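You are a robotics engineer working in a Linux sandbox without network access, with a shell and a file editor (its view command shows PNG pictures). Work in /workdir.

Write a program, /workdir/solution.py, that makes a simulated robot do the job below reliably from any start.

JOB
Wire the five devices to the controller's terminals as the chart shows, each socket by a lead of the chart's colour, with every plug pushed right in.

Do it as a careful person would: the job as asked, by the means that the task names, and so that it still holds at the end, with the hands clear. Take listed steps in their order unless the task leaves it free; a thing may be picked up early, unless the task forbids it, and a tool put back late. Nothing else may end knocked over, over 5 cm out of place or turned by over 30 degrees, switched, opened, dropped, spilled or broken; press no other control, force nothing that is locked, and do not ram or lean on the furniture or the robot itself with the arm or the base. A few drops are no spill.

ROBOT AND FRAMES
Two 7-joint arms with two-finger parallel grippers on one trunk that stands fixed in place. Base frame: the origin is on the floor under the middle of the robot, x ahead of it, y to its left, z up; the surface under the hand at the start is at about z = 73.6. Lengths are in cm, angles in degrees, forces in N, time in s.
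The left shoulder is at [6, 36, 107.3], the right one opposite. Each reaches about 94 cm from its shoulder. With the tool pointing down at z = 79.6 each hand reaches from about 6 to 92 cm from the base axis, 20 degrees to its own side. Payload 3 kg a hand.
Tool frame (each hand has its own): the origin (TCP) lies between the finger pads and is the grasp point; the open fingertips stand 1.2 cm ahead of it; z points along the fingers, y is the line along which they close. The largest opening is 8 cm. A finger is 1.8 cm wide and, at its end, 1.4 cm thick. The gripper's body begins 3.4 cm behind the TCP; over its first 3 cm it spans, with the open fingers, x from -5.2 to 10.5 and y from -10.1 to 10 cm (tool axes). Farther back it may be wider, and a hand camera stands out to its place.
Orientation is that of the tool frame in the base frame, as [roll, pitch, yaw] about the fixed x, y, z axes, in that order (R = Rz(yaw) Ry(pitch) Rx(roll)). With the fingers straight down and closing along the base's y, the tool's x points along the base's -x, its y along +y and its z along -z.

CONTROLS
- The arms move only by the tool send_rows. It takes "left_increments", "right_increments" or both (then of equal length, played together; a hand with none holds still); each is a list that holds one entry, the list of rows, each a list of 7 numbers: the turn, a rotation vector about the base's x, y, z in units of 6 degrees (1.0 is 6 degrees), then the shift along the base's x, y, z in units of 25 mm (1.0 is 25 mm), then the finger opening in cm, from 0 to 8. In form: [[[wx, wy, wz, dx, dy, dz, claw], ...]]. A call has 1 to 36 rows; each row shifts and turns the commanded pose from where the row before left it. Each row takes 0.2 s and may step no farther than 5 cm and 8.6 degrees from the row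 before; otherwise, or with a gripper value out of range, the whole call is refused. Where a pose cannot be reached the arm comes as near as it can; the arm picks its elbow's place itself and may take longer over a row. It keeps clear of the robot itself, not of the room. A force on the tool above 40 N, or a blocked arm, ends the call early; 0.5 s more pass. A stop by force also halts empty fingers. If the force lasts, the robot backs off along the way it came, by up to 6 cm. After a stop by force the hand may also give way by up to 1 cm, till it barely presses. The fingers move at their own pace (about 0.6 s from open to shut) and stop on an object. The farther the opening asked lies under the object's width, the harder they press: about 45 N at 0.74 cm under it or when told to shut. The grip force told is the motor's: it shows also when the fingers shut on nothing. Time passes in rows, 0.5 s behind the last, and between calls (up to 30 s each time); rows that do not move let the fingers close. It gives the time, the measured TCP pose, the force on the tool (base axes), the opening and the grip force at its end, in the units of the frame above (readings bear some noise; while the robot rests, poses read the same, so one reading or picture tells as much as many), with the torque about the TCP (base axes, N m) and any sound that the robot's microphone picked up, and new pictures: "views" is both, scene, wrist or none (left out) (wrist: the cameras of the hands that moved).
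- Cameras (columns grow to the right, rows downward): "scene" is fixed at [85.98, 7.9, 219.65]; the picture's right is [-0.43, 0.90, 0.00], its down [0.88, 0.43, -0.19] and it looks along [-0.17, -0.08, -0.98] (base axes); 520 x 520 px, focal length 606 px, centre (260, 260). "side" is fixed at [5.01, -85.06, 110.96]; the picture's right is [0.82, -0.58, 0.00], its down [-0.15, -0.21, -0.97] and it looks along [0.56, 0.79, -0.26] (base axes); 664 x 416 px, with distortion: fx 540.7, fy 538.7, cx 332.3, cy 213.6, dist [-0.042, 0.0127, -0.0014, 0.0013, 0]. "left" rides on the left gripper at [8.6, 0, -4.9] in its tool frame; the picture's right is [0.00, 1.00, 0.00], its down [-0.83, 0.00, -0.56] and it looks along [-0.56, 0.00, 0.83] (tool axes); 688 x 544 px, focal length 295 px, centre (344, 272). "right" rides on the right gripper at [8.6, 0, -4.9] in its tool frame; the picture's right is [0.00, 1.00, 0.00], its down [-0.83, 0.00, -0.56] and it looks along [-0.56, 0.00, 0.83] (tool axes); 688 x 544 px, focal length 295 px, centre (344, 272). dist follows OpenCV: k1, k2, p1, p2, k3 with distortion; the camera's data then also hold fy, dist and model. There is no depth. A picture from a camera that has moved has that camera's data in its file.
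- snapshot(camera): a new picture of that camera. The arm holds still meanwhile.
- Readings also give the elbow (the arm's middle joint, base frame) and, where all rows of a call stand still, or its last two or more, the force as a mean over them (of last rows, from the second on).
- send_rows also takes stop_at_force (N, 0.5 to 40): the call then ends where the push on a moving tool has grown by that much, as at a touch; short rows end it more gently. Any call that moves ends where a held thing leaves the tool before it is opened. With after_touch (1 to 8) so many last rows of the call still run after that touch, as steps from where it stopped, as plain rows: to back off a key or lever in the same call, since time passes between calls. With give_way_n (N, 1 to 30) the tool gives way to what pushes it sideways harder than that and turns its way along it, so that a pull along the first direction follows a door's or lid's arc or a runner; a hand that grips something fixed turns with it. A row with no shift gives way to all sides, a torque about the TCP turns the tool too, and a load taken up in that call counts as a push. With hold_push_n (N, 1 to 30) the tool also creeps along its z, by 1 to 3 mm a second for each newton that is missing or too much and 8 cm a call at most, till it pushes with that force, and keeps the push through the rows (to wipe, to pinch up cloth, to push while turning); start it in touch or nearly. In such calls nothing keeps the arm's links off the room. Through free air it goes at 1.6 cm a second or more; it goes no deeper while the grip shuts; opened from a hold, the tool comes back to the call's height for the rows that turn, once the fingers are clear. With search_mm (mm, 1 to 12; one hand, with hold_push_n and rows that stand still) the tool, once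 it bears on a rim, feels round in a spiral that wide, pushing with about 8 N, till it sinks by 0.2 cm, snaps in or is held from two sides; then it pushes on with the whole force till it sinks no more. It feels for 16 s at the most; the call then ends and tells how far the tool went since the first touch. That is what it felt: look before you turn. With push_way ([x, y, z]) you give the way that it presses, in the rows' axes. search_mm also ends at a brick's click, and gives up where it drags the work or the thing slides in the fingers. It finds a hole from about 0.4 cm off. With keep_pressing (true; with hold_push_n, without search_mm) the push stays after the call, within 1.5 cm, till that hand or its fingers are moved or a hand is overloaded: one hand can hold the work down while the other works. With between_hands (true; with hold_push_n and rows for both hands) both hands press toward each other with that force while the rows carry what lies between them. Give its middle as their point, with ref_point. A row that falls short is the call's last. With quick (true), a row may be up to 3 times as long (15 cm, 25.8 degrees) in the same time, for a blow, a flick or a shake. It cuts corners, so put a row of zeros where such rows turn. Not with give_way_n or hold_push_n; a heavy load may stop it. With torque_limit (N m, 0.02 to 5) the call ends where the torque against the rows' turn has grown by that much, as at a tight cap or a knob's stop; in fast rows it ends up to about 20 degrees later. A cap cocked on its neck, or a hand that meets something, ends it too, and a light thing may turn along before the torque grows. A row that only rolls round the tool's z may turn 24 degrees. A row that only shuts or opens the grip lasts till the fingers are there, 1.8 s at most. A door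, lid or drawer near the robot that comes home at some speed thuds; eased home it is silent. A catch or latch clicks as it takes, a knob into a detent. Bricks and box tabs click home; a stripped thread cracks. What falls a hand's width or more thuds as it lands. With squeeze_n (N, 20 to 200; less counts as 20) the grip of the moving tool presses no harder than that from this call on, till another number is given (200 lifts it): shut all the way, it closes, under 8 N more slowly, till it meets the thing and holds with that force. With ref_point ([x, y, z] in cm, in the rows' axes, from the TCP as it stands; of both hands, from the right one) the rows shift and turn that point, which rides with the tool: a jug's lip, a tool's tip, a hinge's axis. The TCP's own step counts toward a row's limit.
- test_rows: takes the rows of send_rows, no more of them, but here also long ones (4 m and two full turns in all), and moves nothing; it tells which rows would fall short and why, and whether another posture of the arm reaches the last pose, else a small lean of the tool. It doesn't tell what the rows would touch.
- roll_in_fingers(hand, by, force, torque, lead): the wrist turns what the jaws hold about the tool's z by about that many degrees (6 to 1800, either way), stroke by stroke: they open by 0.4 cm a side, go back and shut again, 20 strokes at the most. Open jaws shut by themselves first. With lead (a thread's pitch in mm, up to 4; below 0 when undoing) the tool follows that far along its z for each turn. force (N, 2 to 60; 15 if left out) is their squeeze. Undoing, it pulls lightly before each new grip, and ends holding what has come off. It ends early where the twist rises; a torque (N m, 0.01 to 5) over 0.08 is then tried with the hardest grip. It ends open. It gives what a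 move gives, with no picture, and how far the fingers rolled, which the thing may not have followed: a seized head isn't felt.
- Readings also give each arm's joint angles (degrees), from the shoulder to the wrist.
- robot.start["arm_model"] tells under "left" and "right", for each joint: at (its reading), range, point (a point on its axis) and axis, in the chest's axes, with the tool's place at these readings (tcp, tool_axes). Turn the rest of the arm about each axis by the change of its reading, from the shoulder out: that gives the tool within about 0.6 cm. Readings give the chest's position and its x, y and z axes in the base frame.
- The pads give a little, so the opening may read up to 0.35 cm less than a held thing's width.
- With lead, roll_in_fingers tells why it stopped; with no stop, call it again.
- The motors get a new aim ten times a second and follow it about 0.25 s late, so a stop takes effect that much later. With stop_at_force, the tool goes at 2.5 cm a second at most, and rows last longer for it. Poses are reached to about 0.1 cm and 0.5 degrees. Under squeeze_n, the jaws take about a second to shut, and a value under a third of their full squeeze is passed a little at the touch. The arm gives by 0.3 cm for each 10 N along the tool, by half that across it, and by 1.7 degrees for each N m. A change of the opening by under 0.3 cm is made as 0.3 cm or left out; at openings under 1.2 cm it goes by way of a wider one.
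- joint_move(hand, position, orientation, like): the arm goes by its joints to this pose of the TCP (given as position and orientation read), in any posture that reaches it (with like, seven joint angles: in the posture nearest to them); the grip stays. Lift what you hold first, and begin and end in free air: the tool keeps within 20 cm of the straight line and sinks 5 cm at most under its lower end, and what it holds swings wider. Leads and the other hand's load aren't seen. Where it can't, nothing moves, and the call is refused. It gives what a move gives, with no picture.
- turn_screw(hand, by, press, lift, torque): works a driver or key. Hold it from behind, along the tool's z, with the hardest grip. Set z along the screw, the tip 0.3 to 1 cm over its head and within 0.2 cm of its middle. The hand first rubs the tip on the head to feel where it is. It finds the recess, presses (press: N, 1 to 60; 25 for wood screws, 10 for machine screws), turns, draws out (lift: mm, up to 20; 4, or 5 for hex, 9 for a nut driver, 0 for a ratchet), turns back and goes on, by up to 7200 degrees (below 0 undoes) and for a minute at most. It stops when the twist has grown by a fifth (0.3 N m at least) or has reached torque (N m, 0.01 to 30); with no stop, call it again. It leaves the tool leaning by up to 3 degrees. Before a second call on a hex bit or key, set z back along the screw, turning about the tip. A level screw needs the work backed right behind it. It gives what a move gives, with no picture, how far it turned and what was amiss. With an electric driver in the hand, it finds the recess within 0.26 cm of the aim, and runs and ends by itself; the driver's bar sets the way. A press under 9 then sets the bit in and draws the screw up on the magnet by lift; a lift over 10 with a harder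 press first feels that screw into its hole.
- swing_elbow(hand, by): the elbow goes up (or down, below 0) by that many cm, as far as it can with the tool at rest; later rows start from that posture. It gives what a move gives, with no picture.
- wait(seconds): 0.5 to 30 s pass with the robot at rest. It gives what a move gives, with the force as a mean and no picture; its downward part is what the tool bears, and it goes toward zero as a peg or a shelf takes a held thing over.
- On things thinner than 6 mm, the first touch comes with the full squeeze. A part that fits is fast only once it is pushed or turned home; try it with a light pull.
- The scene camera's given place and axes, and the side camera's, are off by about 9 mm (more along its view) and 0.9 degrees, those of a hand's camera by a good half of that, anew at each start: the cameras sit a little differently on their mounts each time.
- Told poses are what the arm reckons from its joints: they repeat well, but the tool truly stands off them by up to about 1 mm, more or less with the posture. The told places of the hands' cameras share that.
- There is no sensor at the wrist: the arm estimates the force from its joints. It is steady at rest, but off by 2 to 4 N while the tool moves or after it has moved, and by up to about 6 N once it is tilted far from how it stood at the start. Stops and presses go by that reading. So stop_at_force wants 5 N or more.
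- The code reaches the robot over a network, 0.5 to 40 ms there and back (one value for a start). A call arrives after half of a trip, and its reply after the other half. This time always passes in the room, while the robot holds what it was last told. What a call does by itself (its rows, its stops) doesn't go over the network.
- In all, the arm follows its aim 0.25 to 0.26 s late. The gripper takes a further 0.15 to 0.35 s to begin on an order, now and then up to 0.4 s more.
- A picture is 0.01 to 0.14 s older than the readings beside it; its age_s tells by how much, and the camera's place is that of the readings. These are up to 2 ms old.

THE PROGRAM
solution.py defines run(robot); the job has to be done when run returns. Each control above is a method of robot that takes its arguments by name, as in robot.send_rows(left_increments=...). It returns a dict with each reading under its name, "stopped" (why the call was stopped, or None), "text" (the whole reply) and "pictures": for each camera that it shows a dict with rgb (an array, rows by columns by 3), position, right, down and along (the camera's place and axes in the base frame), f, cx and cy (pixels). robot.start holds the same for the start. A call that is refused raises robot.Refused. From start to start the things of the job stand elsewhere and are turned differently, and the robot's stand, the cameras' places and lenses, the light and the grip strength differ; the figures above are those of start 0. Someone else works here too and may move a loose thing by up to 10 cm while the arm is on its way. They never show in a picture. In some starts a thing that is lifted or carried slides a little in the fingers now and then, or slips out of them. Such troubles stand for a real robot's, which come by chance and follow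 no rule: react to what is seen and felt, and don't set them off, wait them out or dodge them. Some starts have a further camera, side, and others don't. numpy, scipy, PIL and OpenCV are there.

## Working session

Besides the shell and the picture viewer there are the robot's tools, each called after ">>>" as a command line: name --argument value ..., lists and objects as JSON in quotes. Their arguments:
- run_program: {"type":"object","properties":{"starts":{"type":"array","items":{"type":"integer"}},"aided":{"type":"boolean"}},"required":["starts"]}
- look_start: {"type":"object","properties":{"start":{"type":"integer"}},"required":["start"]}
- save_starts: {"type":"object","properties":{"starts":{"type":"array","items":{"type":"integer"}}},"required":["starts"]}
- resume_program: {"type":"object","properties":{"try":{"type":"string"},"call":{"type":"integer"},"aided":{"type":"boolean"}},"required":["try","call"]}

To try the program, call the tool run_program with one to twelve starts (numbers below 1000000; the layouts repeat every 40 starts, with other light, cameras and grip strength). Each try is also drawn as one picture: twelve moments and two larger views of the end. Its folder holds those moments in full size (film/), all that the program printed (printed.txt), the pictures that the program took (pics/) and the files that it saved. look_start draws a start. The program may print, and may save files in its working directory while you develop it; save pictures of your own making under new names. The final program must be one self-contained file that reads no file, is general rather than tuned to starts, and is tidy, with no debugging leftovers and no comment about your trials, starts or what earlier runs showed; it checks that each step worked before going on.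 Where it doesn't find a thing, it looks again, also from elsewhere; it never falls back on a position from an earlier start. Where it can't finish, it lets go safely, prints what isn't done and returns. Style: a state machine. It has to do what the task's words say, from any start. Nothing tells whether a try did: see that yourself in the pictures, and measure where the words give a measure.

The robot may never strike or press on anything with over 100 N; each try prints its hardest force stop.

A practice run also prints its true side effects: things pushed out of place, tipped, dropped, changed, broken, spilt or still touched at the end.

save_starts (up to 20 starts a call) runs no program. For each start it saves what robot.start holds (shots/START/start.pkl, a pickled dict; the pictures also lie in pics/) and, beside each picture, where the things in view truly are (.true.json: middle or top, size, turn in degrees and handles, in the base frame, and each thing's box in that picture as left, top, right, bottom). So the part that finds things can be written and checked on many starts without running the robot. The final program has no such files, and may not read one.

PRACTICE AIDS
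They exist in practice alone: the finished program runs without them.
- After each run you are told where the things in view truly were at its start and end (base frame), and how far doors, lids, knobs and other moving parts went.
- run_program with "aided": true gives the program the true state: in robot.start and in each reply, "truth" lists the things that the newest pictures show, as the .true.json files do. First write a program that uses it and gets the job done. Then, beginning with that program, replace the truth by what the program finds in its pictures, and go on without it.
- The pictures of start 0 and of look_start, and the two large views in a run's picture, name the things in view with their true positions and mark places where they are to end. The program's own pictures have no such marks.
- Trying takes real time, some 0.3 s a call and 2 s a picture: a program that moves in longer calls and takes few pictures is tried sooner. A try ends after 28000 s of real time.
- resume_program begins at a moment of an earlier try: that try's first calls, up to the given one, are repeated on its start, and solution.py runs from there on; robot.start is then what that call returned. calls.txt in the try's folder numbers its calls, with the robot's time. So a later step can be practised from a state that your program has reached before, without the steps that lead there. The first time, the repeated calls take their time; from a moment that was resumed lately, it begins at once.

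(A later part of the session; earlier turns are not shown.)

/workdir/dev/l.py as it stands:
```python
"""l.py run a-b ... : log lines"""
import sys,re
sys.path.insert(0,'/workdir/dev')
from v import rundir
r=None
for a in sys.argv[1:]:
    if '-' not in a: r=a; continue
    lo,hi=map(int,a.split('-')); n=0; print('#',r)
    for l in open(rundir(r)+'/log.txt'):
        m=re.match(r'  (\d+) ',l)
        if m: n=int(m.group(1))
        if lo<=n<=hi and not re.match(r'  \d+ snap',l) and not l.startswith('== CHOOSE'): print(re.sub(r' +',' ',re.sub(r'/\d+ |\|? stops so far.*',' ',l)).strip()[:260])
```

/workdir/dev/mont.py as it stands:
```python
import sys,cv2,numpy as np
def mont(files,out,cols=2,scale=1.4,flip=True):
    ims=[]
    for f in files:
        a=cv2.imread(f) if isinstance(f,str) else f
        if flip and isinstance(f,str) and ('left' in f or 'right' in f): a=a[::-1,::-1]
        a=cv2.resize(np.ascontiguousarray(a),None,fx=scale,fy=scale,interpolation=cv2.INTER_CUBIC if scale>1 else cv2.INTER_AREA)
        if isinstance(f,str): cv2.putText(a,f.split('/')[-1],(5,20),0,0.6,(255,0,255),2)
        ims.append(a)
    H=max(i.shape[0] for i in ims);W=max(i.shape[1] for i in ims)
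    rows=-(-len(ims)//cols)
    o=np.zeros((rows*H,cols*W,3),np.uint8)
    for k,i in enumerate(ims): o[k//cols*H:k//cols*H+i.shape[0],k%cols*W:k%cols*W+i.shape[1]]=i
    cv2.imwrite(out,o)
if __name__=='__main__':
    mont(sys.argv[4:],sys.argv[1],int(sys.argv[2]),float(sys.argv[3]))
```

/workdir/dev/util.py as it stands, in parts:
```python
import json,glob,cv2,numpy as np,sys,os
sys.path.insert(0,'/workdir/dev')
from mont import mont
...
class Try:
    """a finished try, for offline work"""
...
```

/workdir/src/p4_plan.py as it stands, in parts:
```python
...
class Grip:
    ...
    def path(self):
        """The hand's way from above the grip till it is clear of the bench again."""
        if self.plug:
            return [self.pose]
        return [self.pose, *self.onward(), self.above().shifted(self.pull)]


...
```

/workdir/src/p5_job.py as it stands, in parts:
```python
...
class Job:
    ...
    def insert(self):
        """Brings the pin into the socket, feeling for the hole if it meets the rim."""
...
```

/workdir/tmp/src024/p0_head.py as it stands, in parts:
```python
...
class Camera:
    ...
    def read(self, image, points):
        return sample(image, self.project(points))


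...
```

```bash
cd /workdir && python3 dev/v.py 24.20 4 0.62 163 166 211 236 415 450 803 811 834 841 850 853; python3 dev/l.py 24.20 166-171 | cut -c1-150;  python3 dev/l.py 24.20 233-238 | cut -c1-200; python3 dev/l.py 24.20 803-812 | cut -c1-170;  python3 dev/l.py 24.20 830-862 | cut -c1-170
```

```text
# 24.20
FIT yellow [-4.67 9.59 0.79] y12.7 p0.7 d [-0.11 0.02 0.18] dy0.0 dp0.7 [0.99 0.15 0.99 0.14] c99
167 299.3 l[-4.7 9.63 3.79] y13 t0.8 F[ 0 -2 1] w2.02
168 300.9 l[-4.31 9.72 2.51] y12 t1.0 F[ 0 -2 4] w2.04 STOP asked
169 301.6 l[-4.33 9.67 2.56] y12 t0.9 F[ 0 -2 3] w2.04
170 302.6 l[-4.33 9.67 2.56] y12 t0.9 F[ 0 -2 3] w2.04
171 304.1 l[-4.53 9.67 9.41] y12 t0.8 F[ 0 -2 0] w2.02
== FIND_END T2 try 2
# 24.20
233 399.9 l[ 4.22 9.14 11.2 ] y-0 t-2.0 F[0 0 1] w1.09
== RELEASE T2 try 5 short 0.31
234 401.4 l[ 4.09 9.09 11.2 ] y-0 t-2.0 F[-3 0 3] w1.72
235 403.4 l[ 3.39 10.34 15.72] y0 t-3.7 F[-3 1 -5] w1.62 STOP the force on the tool passed its limit at 47 N (the readings are from after the stop)
GAP T2 -0.00
== CLEAR D2 try 1
237 405.1 l[ 0.7 9.95 16.59] y0 t-8.8 F[-1 4 -5] w1.55 STOP the force on the tool passed its limit at 48 N (the readings are from after the stop)
== FIND_LEAD D2 try 1
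# 24.20
FIT blue [ -4.95 -16.34 3.11] y0.2 p0.8 d [-0.11 0.05 -0. ] dy0.0 dp0.6 [0.98 0.05] c98
FIT blue [ -5. -16.35 3.11] y0.2 p3.9 d [-0.15 0.05 -0.01] dy0.0 dp3.7 [0.97 0.05] c92
804 1464.2 r[ -4.01 -16.52 3.86] y0 t-0.9 F[-1 0 1] w1.11
805 1465.3 r[ -3.38 -16.45 3.81] y0 t-0.8 F[-1 0 0] w1.11
== INSERT D9 try 2 off [0.02 0.05 0.59] lean -1.0 skew 0.0
806 1467.0 r[ -2.72 -16.5 3.89] y-0 t-1.1 F[1 1 0] w1.11 STOP asked
807 1484.1 r[ -2.26 -16.43 4.09] y-1 t-2.8 F[ -8 -13 -6] w1.11 the right tool went since the first touch: [0.3, 0.13, 0.23]
808 1485.8 r[ -3.51 -16.41 4.56] y-0 t0.9 F[25 -5 -5] w1.09
809 1487.2 r[ -7.75 -15.93 3.74] y1 t-1.7 F[-1 -1 1] w1.09
810 1488.5 r[ -4.8 -16.46 3.79] y0 t-1.2 F[-1 -1 0] w1.09
== ALIGN D9 try 2 off [0.02 0.05 0.59] lean -1.0 skew 0.0
FIT blue [ -4.56 -16.4 3.2 ] y0.1 p-0.2 d [ 0.27 0.01 -0. ] dy0.0 dp0.0 [0.84 0.01] c90
FIT blue [ -4.47 -16.4 3.19] y0.1 p-1.4 d [ 0.35 0. -0.01] dy0.0 dp-1.2 [0.86 0.01] c72
812 1489.9 r[ -4.36 -16.49 3.77] y0 t-1.4 F[-6 0 2] w1.09
# 24.20
830 1523.6 r[ -1.56 -16.48 3.76] y-0 t-1.9 F[-29 -1 -2] w1.09
831 1524.3 r[ -1.56 -16.48 3.75] y0 t-1.6 F[-18 0 0] w1.09
== RELEASE D9 try 2 short -0.25
832 1525.9 r[ -1.58 -16.47 3.72] y0 t-1.5 F[-3 1 1] w1.99
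833 1527.4 r[ -0.66 -16.64 11.12] y-0 t-0.8 F[-1 0 0] w1.99
GAP D9 inf
835 1529.7 r[ 3.31 -19.54 20.5 ] y-0 t0.7 F[-2 0 2] w1.99
GAP D9 inf
837 1531.8 r[ -0.42 -13.42 20.14] y-0 t0.2 F[ 0 -2 1] w1.99
GAP D9 inf
== UNPLUG D9 try 3
839 1535.7 r[ -9.96 -56.05 26. ] y-0 t-0.2 F[0 0 1] w1.99
840 1540.8 l[ -1.74 -16.51 10.46] y-0 t0.0 F[-2 -3 0] w1.99
GAP D9 inf
842 1543.8 l[ -1.78 -16.41 5.77] y0 t0.0 F[-1 -3 2] w1.99
843 1545.1 l[ -1.7 -16.4 3.93] y-0 t0.1 F[-1 -1 3] w1.99
844 1546.4 l[ -1.7 -16.39 3.53] y-0 t0.1 F[ 0 -1 2] w1.99
845 1547.7 l[ -1.7 -16.39 3.56] y-0 t0.1 F[ 0 -1 2] w0.25
846 1549.0 l[ -1.71 -16.38 3.57] y-0 t0.2 F[ 0 -1 2] w2.06
847 1550.6 l[ -1.65 -16.37 10.55] y-0 t0.1 F[-1 -3 0] w2.06
== CLEAR D9 try 4
848 1555.7 l[-9.91 55.88 25.94] y-0 t0.0 F[ 1 -1 0] w2.06
849 1558.8 r[ -4.78 -23.47 22.31] y0 t-21.2 F[-1 1 1] w1.99
== FIND_LEAD D9 try 4
== GRASP D9 try 4 right cost 11.62 [ -4.5 -20.31 1.5 ] y-9 t-0 blue None
852 1564.0 r[ -4.43 -20.32 8.45] y-9 t-0.1 F[ 1 -1 1] w2.31
FIT blue [ -4.54 -20.39 0.92] y-18.6 p-2.6 d [-0.16 -0.09 0.3 ] dy0.2 dp-2.5 [0.99 0.19 0.99 0.21] c196
854 1567.3 r[ -4.58 -20.44 3.83] y-9 t-2.4 F[-1 0 1] w2.31
855 1568.6 r[ -4.65 -20.3 1.83] y-9 t-2.4 F[-1 -2 1] w2.31
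856 1569.9 r[ -4.67 -20.27 1.55] y-9 t-2.4 F[ 0 -1 2] w2.31
857 1570.6 r[ -4.63 -20.22 1.52] y-9 t-2.4 F[-1 0 1] w2.31
858 1572.0 r[ -4.63 -20.21 1.54] y-9 t-2.4 F[-2 1 2] w1.11
== CARRY D9 try 4 right cost 4.56 [ -4.65 -20.35 1.51] y-9 t-3 blue None
859 1575.0 r[ -5.5 -18.39 16.56] y-8 t-4.0 F[ 0 5 -7] w1.13 STOP the force on the tool passed its limit at 62 N (the readings are from after the stop)
== SET_DOWN D9 try 4
860 1577.8 r[ -9.55 -20.9 12.73] y-38 t-1.8 F[ 3 9 -6] w1.13 STOP the force on the tool passed its limit at 58 N (the readings are from after the stop)
861 1582.5 r[ -9.02 -20.75 4.04] y-37 t-1.2 F[3 2 4] w1.13 STOP asked
862 1584.7 r[ -8.97 -20.68 4.15] y-37 t-1.1 F[-1 -1 2] w2.04
```

View /workdir/tmp/m.png

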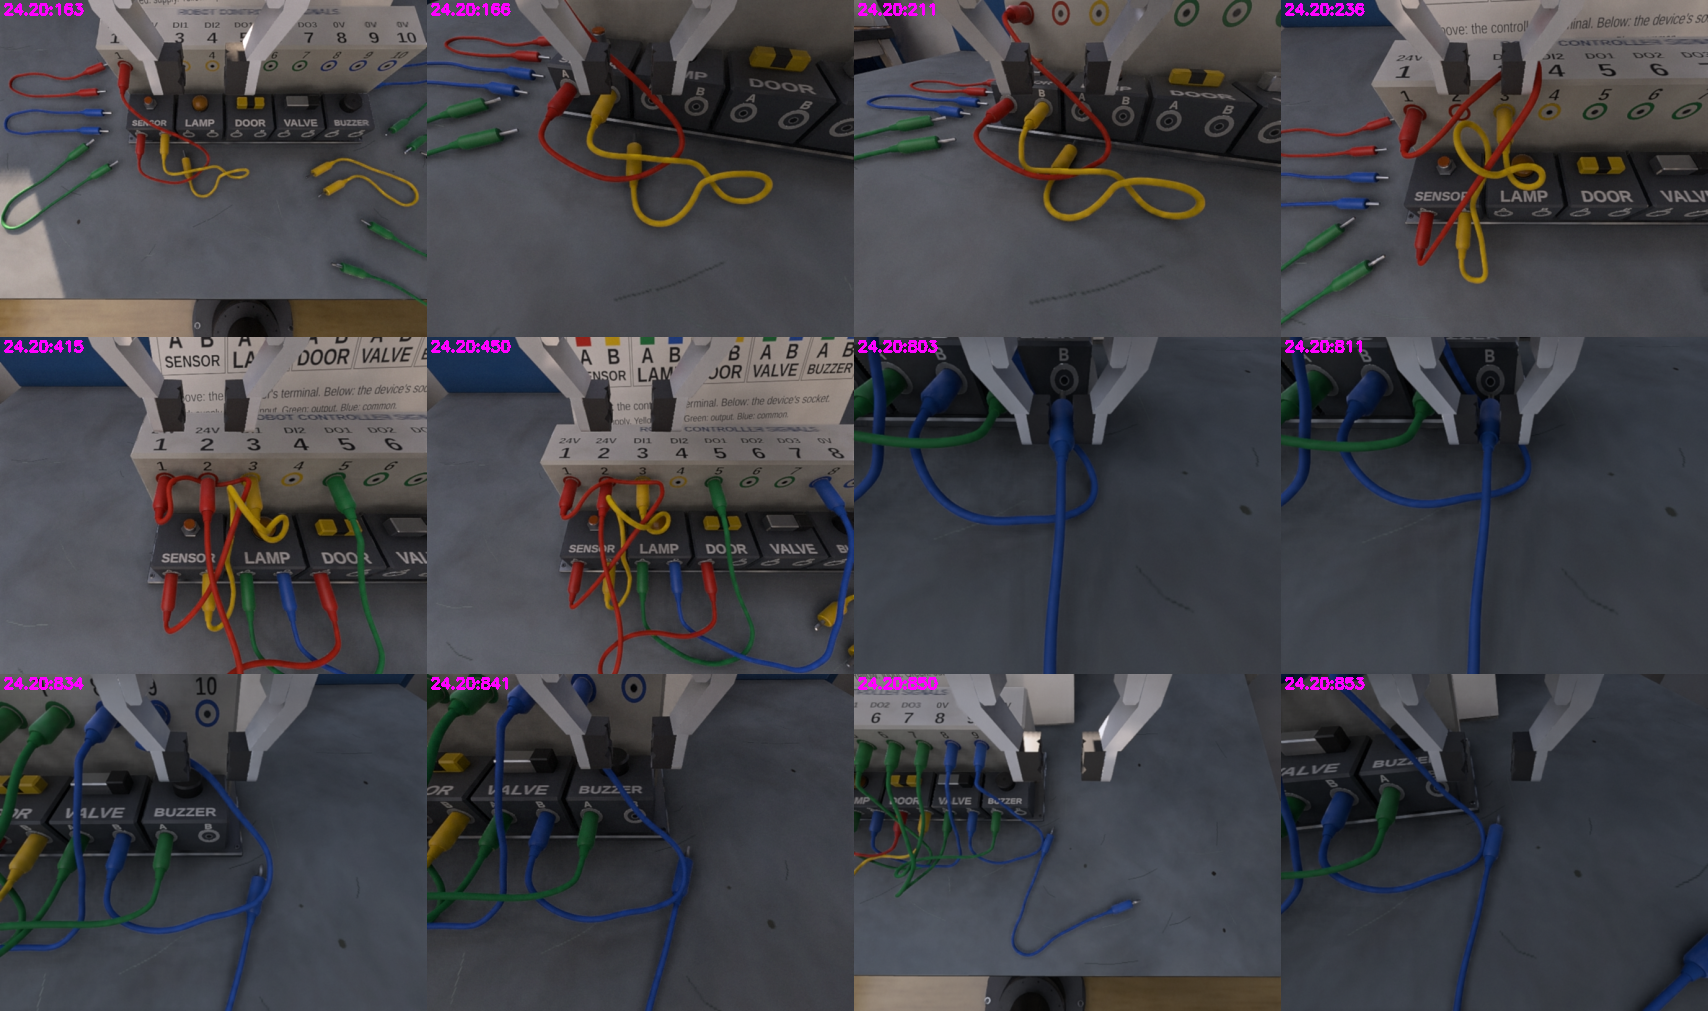

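```bash
cd /workdir && python3 dev/v.py 24.23 4 0.62 94 97 110 618 24.14:214 24.14:228 24.14:387 24.14:563 24.0:419 24.9:443 24.0:313 24.0:326; python3 dev/l.py 24.23 100-105 | cut -c1-150;  python3 dev/l.py 24.14 216-224 | cut -c1-150;  python3 dev/l.py 24.0 318-322 | cut -c1-220; python3 dev/s.py 24.14 | grep D5 | cut -c1-150; python3 dev/l.py 24.23 618-618
```

```text
# 24.23
100 174.6 l[-10.11 13.56 1.53] y-57 t10.1 F[-2 2 0] w2.32
101 176.1 l[-10.07 13.57 1.56] y-57 t10.1 F[-2 3 0] w1.20
== CARRY D1 try 1 left cost 4.58 [-10.11 13.52 1.54] y-57 t10 yellow None
102 178.7 l[-8.92 14.6 11.04] y-57 t10.5 F[ 7 5 -9] w1.16 STOP the force on the tool passed its limit at 50 N (the readings are from after the stop)
== SET_DOWN D1 try 1
103 180.4 l[-8.41 15.04 11.69] y-57 t10.4 F[ 6 2 -13] w1.16 STOP the force on the tool passed its limit at 48 N (the readings are from after the stop)
104 184.8 l[-8.44 14.79 2.77] y-57 t10.6 F[-1 2 4] w1.16
105 185.9 l[-8.39 14.82 2.62] y-57 t10.5 F[-2 2 1] w1.96
# 24.14
216 379.9 r[ -8.08 -24.93 8.27] y-75 t-0.2 F[1 1 0] w2.36
217 382.6 r[ -8. -24.86 3.52] y-75 t-0.2 F[0 1 0] w2.36
218 383.9 r[ -8.11 -24.9 1.54] y-75 t0.1 F[0 2 1] w2.36
219 385.2 r[ -8.1 -24.88 1.22] y-75 t0.1 F[0 2 1] w2.36
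220 387.3 r[ -8.06 -24.88 1.24] y-75 t0.1 F[-1 0 4] w0.24
221 387.8 r[ -8.04 -24.87 1.31] y-75 t0.1 F[0 0 2] w0.24 STOP the force on the tool passed its limit at 43 N (the readings are from after the stop)
222 389.7 r[ -8.05 -24.88 1.34] y-75 t0.1 F[0 0 0] w2.04
223 391.3 r[ -8.01 -24.86 8.34] y-75 t0.0 F[ 0 1 -1] w2.04
== CLEAR D3 try 2
224 395.6 r[ -9.98 -56.04 25.96] y-0 t0.2 F[0 1 0] w2.04
# 24.0
318 580.9 l[18.97 26.45 1.45] y-63 t15.1 F[1 0 2] w1.18
== CARRY D4 try 1 left cost 5.01 [19.04 26.28 1.43] y-63 t15 red None
319 588.6 l[-12.52 -9.69 35.97] y25 t-0.1 F[ 1 0 -1] w1.18
320 591.3 l[-4.77 1.8 15.01] y-0 t15.0 F[ 2 -1 1] w1.18
== SET_DOWN D4 try 1
321 594.6 l[-12.05 -7.16 4.48] y-55 t0.2 F[ 1 -1 0] w1.18
322 596.1 l[-12.1 -7.19 2.37] y-55 t0.1 F[1 0 2] w1.18
  D5/1 CLE 373 TUGr7 376
  D5/2 CLE 387 FIN t25 415 t25 443 446 448 t25
  D5/7 CLE 476 FIN t25 504 506 509 511 t25 GRAl12 539 CAR ALI 547 INS PRE * REL 560
  D5/8 UNP 568 POP576 CAR ALI 584 INS PRE * REL 598
# 24.23
FIT blue [ -0.02 -13.02 10.15] y-0.3 p1.1 d [-0.01 -0.01 0. ] dy0.0 dp1.2 [0.96 0.07] c150
FIT blue [ -0.27 -13.01 10.11] y-0.3 p16.5 d [-0.27 -0. -0.04] dy0.0 dp16.6 [0.95 0. ] c40
== SET_DOWN T8 try 1
```

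View /workdir/tmp/m.png

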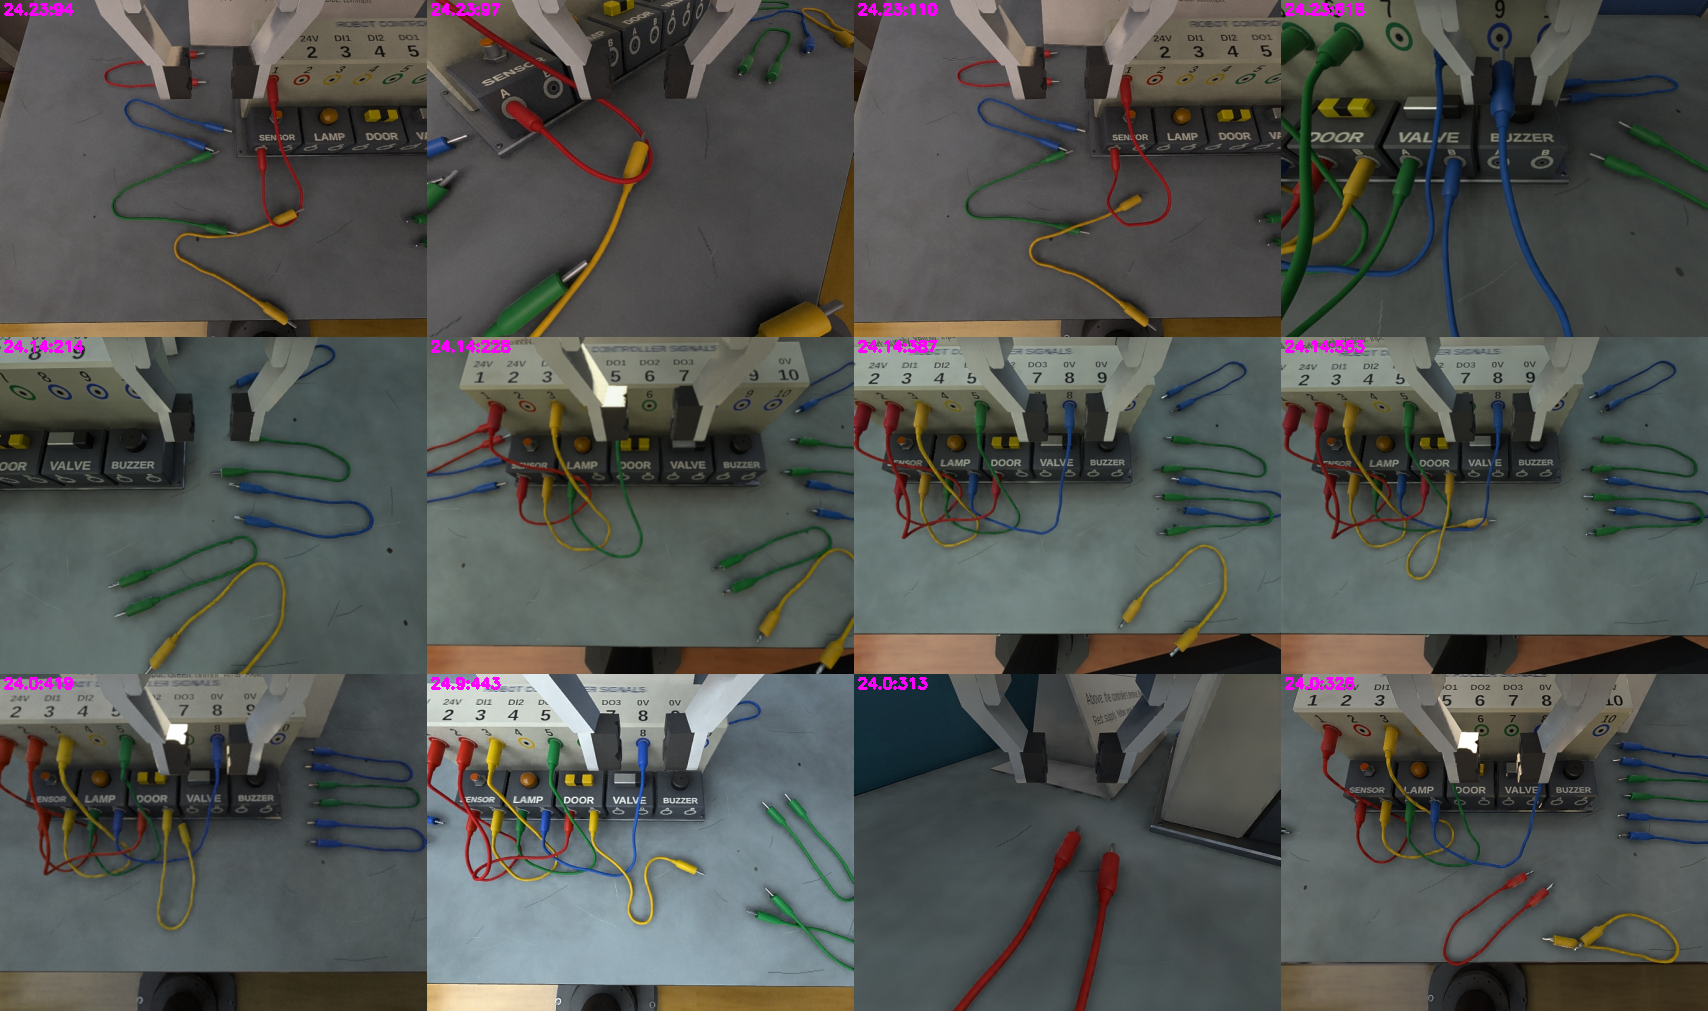

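```bash
cd /workdir && python3 - <<'E'
import re,glob
import numpy as np
for d in sorted(glob.glob('runs/024_*')):
    log=open(d+'/log.txt').read(); out=[]
    for i,t in enumerate([0,2,4,7,1,3,5,8,6,9]):
        m=re.search(r'== GRASP T%d try (\d+) (\w)\w+ cost \S+ \[([^\]]*)\] y(\S+)'%t,log)
        if not m: out.append('      -       '); continue
        p=[float(x) for x in m[3].split()]; c=re.findall(r'== CARRY D%d try \d+ (\w)\w+ cost \S+ \[([^\]]*)\]'%i,log[:m.start()])[-1]
        sw='s' if '== SWEEP D%d'%i in log else ' '
        out.append('%s%s%s%3.0f%4.0f%5.0f'%('L' if float(c[1].split()[1])>0 else 'R',sw,'*' if m[1]!='1' else ' ',p[0],p[1]-(4.5-i)*3.7,float(m[4])))
    print(d[-2:],'|'.join(out))
E
python3 dev/why.py 24.9:443:T3 24.14:387:D5 24.14:476:D5; python3 - <<'E'
import sys; sys.path.insert(0,'/workdir/dev')
from util import *
T=Try(None,'24.14')
for n in (389,390,400,512,530,536,537): print(n,T.rep[n][0],T.rep[n][2]['text'][:330].replace('\n',' | '))
print(re.findall(r'== GRASP D5.*',T.log)) if (re:=__import__('re')) else 0
E
```

```text
t0 L  -14 -15  -76|L  -15 -16  -79|R  -14 -14  -64|L  -12 -13  -62|Rs -13 -16  -70|Rs*-15 -11  -65|L  -17 -15  -82|R  -12 -14  -60|R  -12 -13  -62|R  -14 -17  -76
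10 L  -13 -15  -68|Rs -16  -8  -55|L  -12 -14  -64|L  -12 -12  -60|L  -15 -15  -75|L  -17 -15  -76|R  -15 -15  -76|R  -14 -15  -74|R  -17 -15  -84|R  -13 -16  -69
11 Ls -14 -16  -77|      -       |R  -15 -15  -67|R  -14 -13  -70|      -       |      -       |R  -19 -14  -87|R  -15 -15  -76|      -       |      -       
12 L  -15  -9  -79|L  -15 -12  -79|R  -14 -12  -73|L  -13 -16  -44|L  -14 -14  -87|R  -14 -14  -78|L  -14 -14  -75|R  -15 -12  -78|R  -15 -12  -72|Rs -12 -14  -66
14 L  -12 -16  -79|L  -19 -15  -96|R  -16 -11  -79|Ls -14 -15  -65|L  -16 -11  -76|R *-22   2  102|R  -15 -14  -77|R  -14 -12  -72|R   -9 -13  -40|R  -13 -16  -69
15 L  -14 -15  -78|Ls -15 -16  -77|R  -15 -14  -60|L  -14 -16  -75|L  -13 -14  -70|Rs -14 -14  -78|L  -12 -12  -62|R  -15 -12  -87|R  -22 -13 -101|R  -16 -16  -79
16 L  -14 -11  -78|Ls -14 -13  -73|R  -14 -12  -70|L  -14   7   45|L  -10 -12  -56|R  -15 -14  -79|L  -16 -15  -81|Rs -14 -14  -71|R  -15 -15  -74|R  -12 -16  -65
17 L  -14 -16  -75|R  -15  -7  -59|R  -13 -10  -69|L  -12 -13  -67|L  -15 -12  -77|R  -14 -16  -77|R  -15 -14  -81|R  -14 -14  -76|L  -10 -12  -55|R  -14 -14  -72
t2 L  -15 -14  -77|R  -12 -12  -66|L  -14 -15  -95|L  -12 -12  -62|L  -16 -15  -82|Ls -13 -14  -66|R  -16  -9  -62|R  -12 -14  -63|R  -16 -12 -120|R  -14 -15  -77
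20 L  -13 -17  -71|Ls  -5  -3   13|L  -14 -13  -74|L  -12 -13  -64|L  -16 -10  -84|R  -16  -9  -60|R  -14 -12  -67|R  -15 -12  -85|R  -14 -14  -67|R  -15 -16  -78
23 L  -15 -15  -77|Ls -15 -16  -70|R  -14 -13  -73|R  -12 -14  -54|L  -14 -15  -75|R  -15 -10  -79|L  -14 -13  -74|L  -14 -12  -78|R  -17 -14  -85|R  -16 -16  -81
t9 L  -14 -15  -74|R  -12 -12  -64|L  -16 -12  -82|Rs -14 -15  -75|L  -16 -11 -111|R *-10 -16 -128|Rs -14 -15  -74|L  -15 -12  -80|R  -14 -14  -75|      -       
24.9:443:T3 plugs [(array([ -7.9, -15.8]), -114)]
  lead 61 [ -7.9 -15.8] None grips [] tugs [] 1s
24.14:387:D5 plugs [(array([-20.4, -18.5]), 139), (array([-24.1, -26. ]), 127)]
  lead 1308 [-24.1 -26. ] [-20.4 -18.5] grips [('l', 1.5), ('l', 1.8)] tugs [('r', 6.9, array([-16.1, -33.4]), -15, array([ 7. , 12.1]))] 3s
24.14:476:D5 plugs [(array([-20.4, -18.5]), 139), (array([-24., -26.]), 127)]
  lead 1309 [-24. -26.] [-20.4 -18.5] grips [('l', 1.5), ('l', 1.8)] tugs [('r', 6.9, array([-15.5, -33.5]), 0, array([ 7. , 12.1]))] 3s
389 test_rows left hand would fall short: row 16, 17, 18, 19 (row 16: the arm would meet the other arm; short by 1.6 cm and 4.0 degrees; no clear posture reaches the last pose from here)
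390 test_rows left hand would fall short: row 16, 17, 18, 19 (row 16: the arm would meet the other arm; short by 0.9 cm and 2.0 degrees; no clear posture reaches the last pose from here; it does with the tool turned by [-13.0, 27.0, 0.0] degrees about the base axes)
400 test_rows left hand would fall short: row 29, 30, 31, 32, 33, 34, 35 (row 29: the arm would meet the other arm; short by 0.9 cm and 2.0 degrees; no clear posture reaches the last pose from here; it does with the tool turned by [-17.0, 24.0, 0.0] degrees about the base axes)
512 test_rows left hand would fall short: row 17, 18, 19 (row 17: the arm would meet the other arm; short by 4.0 cm and 14.0 degrees; no clear posture reaches the last pose from here)
530 test_rows left hand would fall short: row 18, 19, 20, 21 (row 18: the arm would meet the other arm; short by 1.9 cm and 7.0 degrees; no clear posture reaches the last pose from here)
536 test_rows left hand would fall short: row 30, 31 (row 30: the arm would meet the other arm; short by 2.2 cm and 7.0 degrees; no clear posture reaches the last pose from here; it does with the tool turned by [-21.0, 21.0, 0.0] degrees about the base axes)
537 test_rows every row is in reach
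['== GRASP D5 try 7 left cost 12.63 [-20.28 -18.55   1.37] y-221 t-0 yellow None']
```

```bash
cd /workdir && python3 - <<'E'
import re,glob
import numpy as np
inf=np.inf
for d in sorted(glob.glob('runs/024_*')+glob.glob('runs/017_*')):
    m=re.findall(r'GAPS (\{.*\})',open(d+'/log.txt').read())
    if not m: continue
    G=eval(m[-1]); names=list(G); A=np.array([G[k] for k in names]); A[np.isinf(A)]=np.nan
    B=A-np.nanmedian(A,axis=0)
    low=lambda v:(sorted(v[~np.isnan(v)]) or [9])[(max(1,(~np.isnan(v)).sum())-1)//2]
    L=np.array([low(v) for v in B]); o=np.argsort(-L)[:3]
    print(d[5:],np.nanmedian(A,axis=0).round(2),' '.join('%s %.2f %s'%(names[k],L[k],G[names[k]] if L[k]>0.07 else '') for k in o))
E
grep -A40 "== RELEASE T1 try 2" runs/024_start20/log.txt | grep "GAP T1"
```

```text
017_start1 [0.24 0.03 0.06 0.04] D2 0.04  T2 0.03  T8 0.02 
017_start10 [0.04 0.02 0.04 0.02] T8 0.05  T5 0.04  T2 0.02 
017_start13 [-0.01  0.    0.03  0.  ] T7 0.02  D2 0.01  D1 0.01 
017_start2 [0.04 0.01 0.02 0.  ] D4 0.26 [0.29, 0.26, 0.31, 0.26] D9 0.05  T4 0.03 
017_start20 [-0.02 -0.04  0.02  0.01] D1 0.23 [0.2, -0.28, 0.26, 0.24] T8 0.03  D6 0.02 
017_start23 [-0.02 -0.03  0.02 -0.01] T2 0.04  D2 0.03  T5 0.02 
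017_start3 [0.06 0.04 0.03 0.02] D5 0.29 [0.33, 0.33, 0.33, 0.31] D1 0.18 [0.24, 0.22, 0.22, 0.22] T5 0.03 
017_start4 [0.   0.   0.04 0.03] D2 0.03  D9 0.01  T4 0.01 
017_start5 [ 0.01 -0.    0.04  0.04] T5 0.05  D6 0.03  T2 0.02 
017_start6 [0.04 0.   0.06 0.04] D7 0.03  T3 0.03  D3 0.03 
017_start7 [0.01 0.01 0.08 0.06] D9 0.17 [0.22, inf, 0.21, 0.23] T1 0.04  T7 0.04 
017_start8 [0.06 0.04 0.04 0.05] T5 0.06  T7 0.03  T3 0.01 
024_start0 [0.05 0.02 0.07 0.03] D9 0.03  T5 0.01  T1 0.01 
024_start10 [0.04 0.02 0.07 0.04] T2 0.05  T5 0.03  T3 0.01 
024_start11 [ nan  nan 0.06 0.05] T5 0.01  D2 0.01  D3 0.00 
024_start12 [ 0.06  0.03  0.02 -0.01] D3 0.02  T3 0.02  D9 0.01 
024_start14 [ 0.05  0.    0.02 -0.  ] T2 0.03  D9 0.03  T5 0.01 
024_start15 [0.04 0.03 0.06 0.06] T5 0.02  T2 0.02  T7 0.02 
024_start16 [ 0.05 -0.01  0.02 -0.  ] D9 0.03  T6 0.03  D3 0.02 
024_start17 [-0.02  0.02  0.02  0.  ] T3 0.03  T5 0.03  T6 0.02 
024_start2 [ 0.03 -0.    0.02 -0.02] T7 0.06  D9 0.03  T3 0.01 
024_start20 [-0.04 -0.07  0.    0.02] T1 0.21 [0.22, 0.14, 0.18, inf] T2 0.07  D7 0.03 
024_start23 [-0.02 -0.04  0.02 -0.02] D0 0.04  D9 0.03  T8 0.01 
024_start9 [0.06 0.04 0.05 0.04] D7 0.06  T8 0.04  D6 0.03 
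   GAP T1 0.13
   GAP T1 0.18
   GAP T1 0.11<stdin>:8: RuntimeWarning: All-NaN slice encountered
<stdin>:11: RuntimeWarning: All-NaN slice encountered
```

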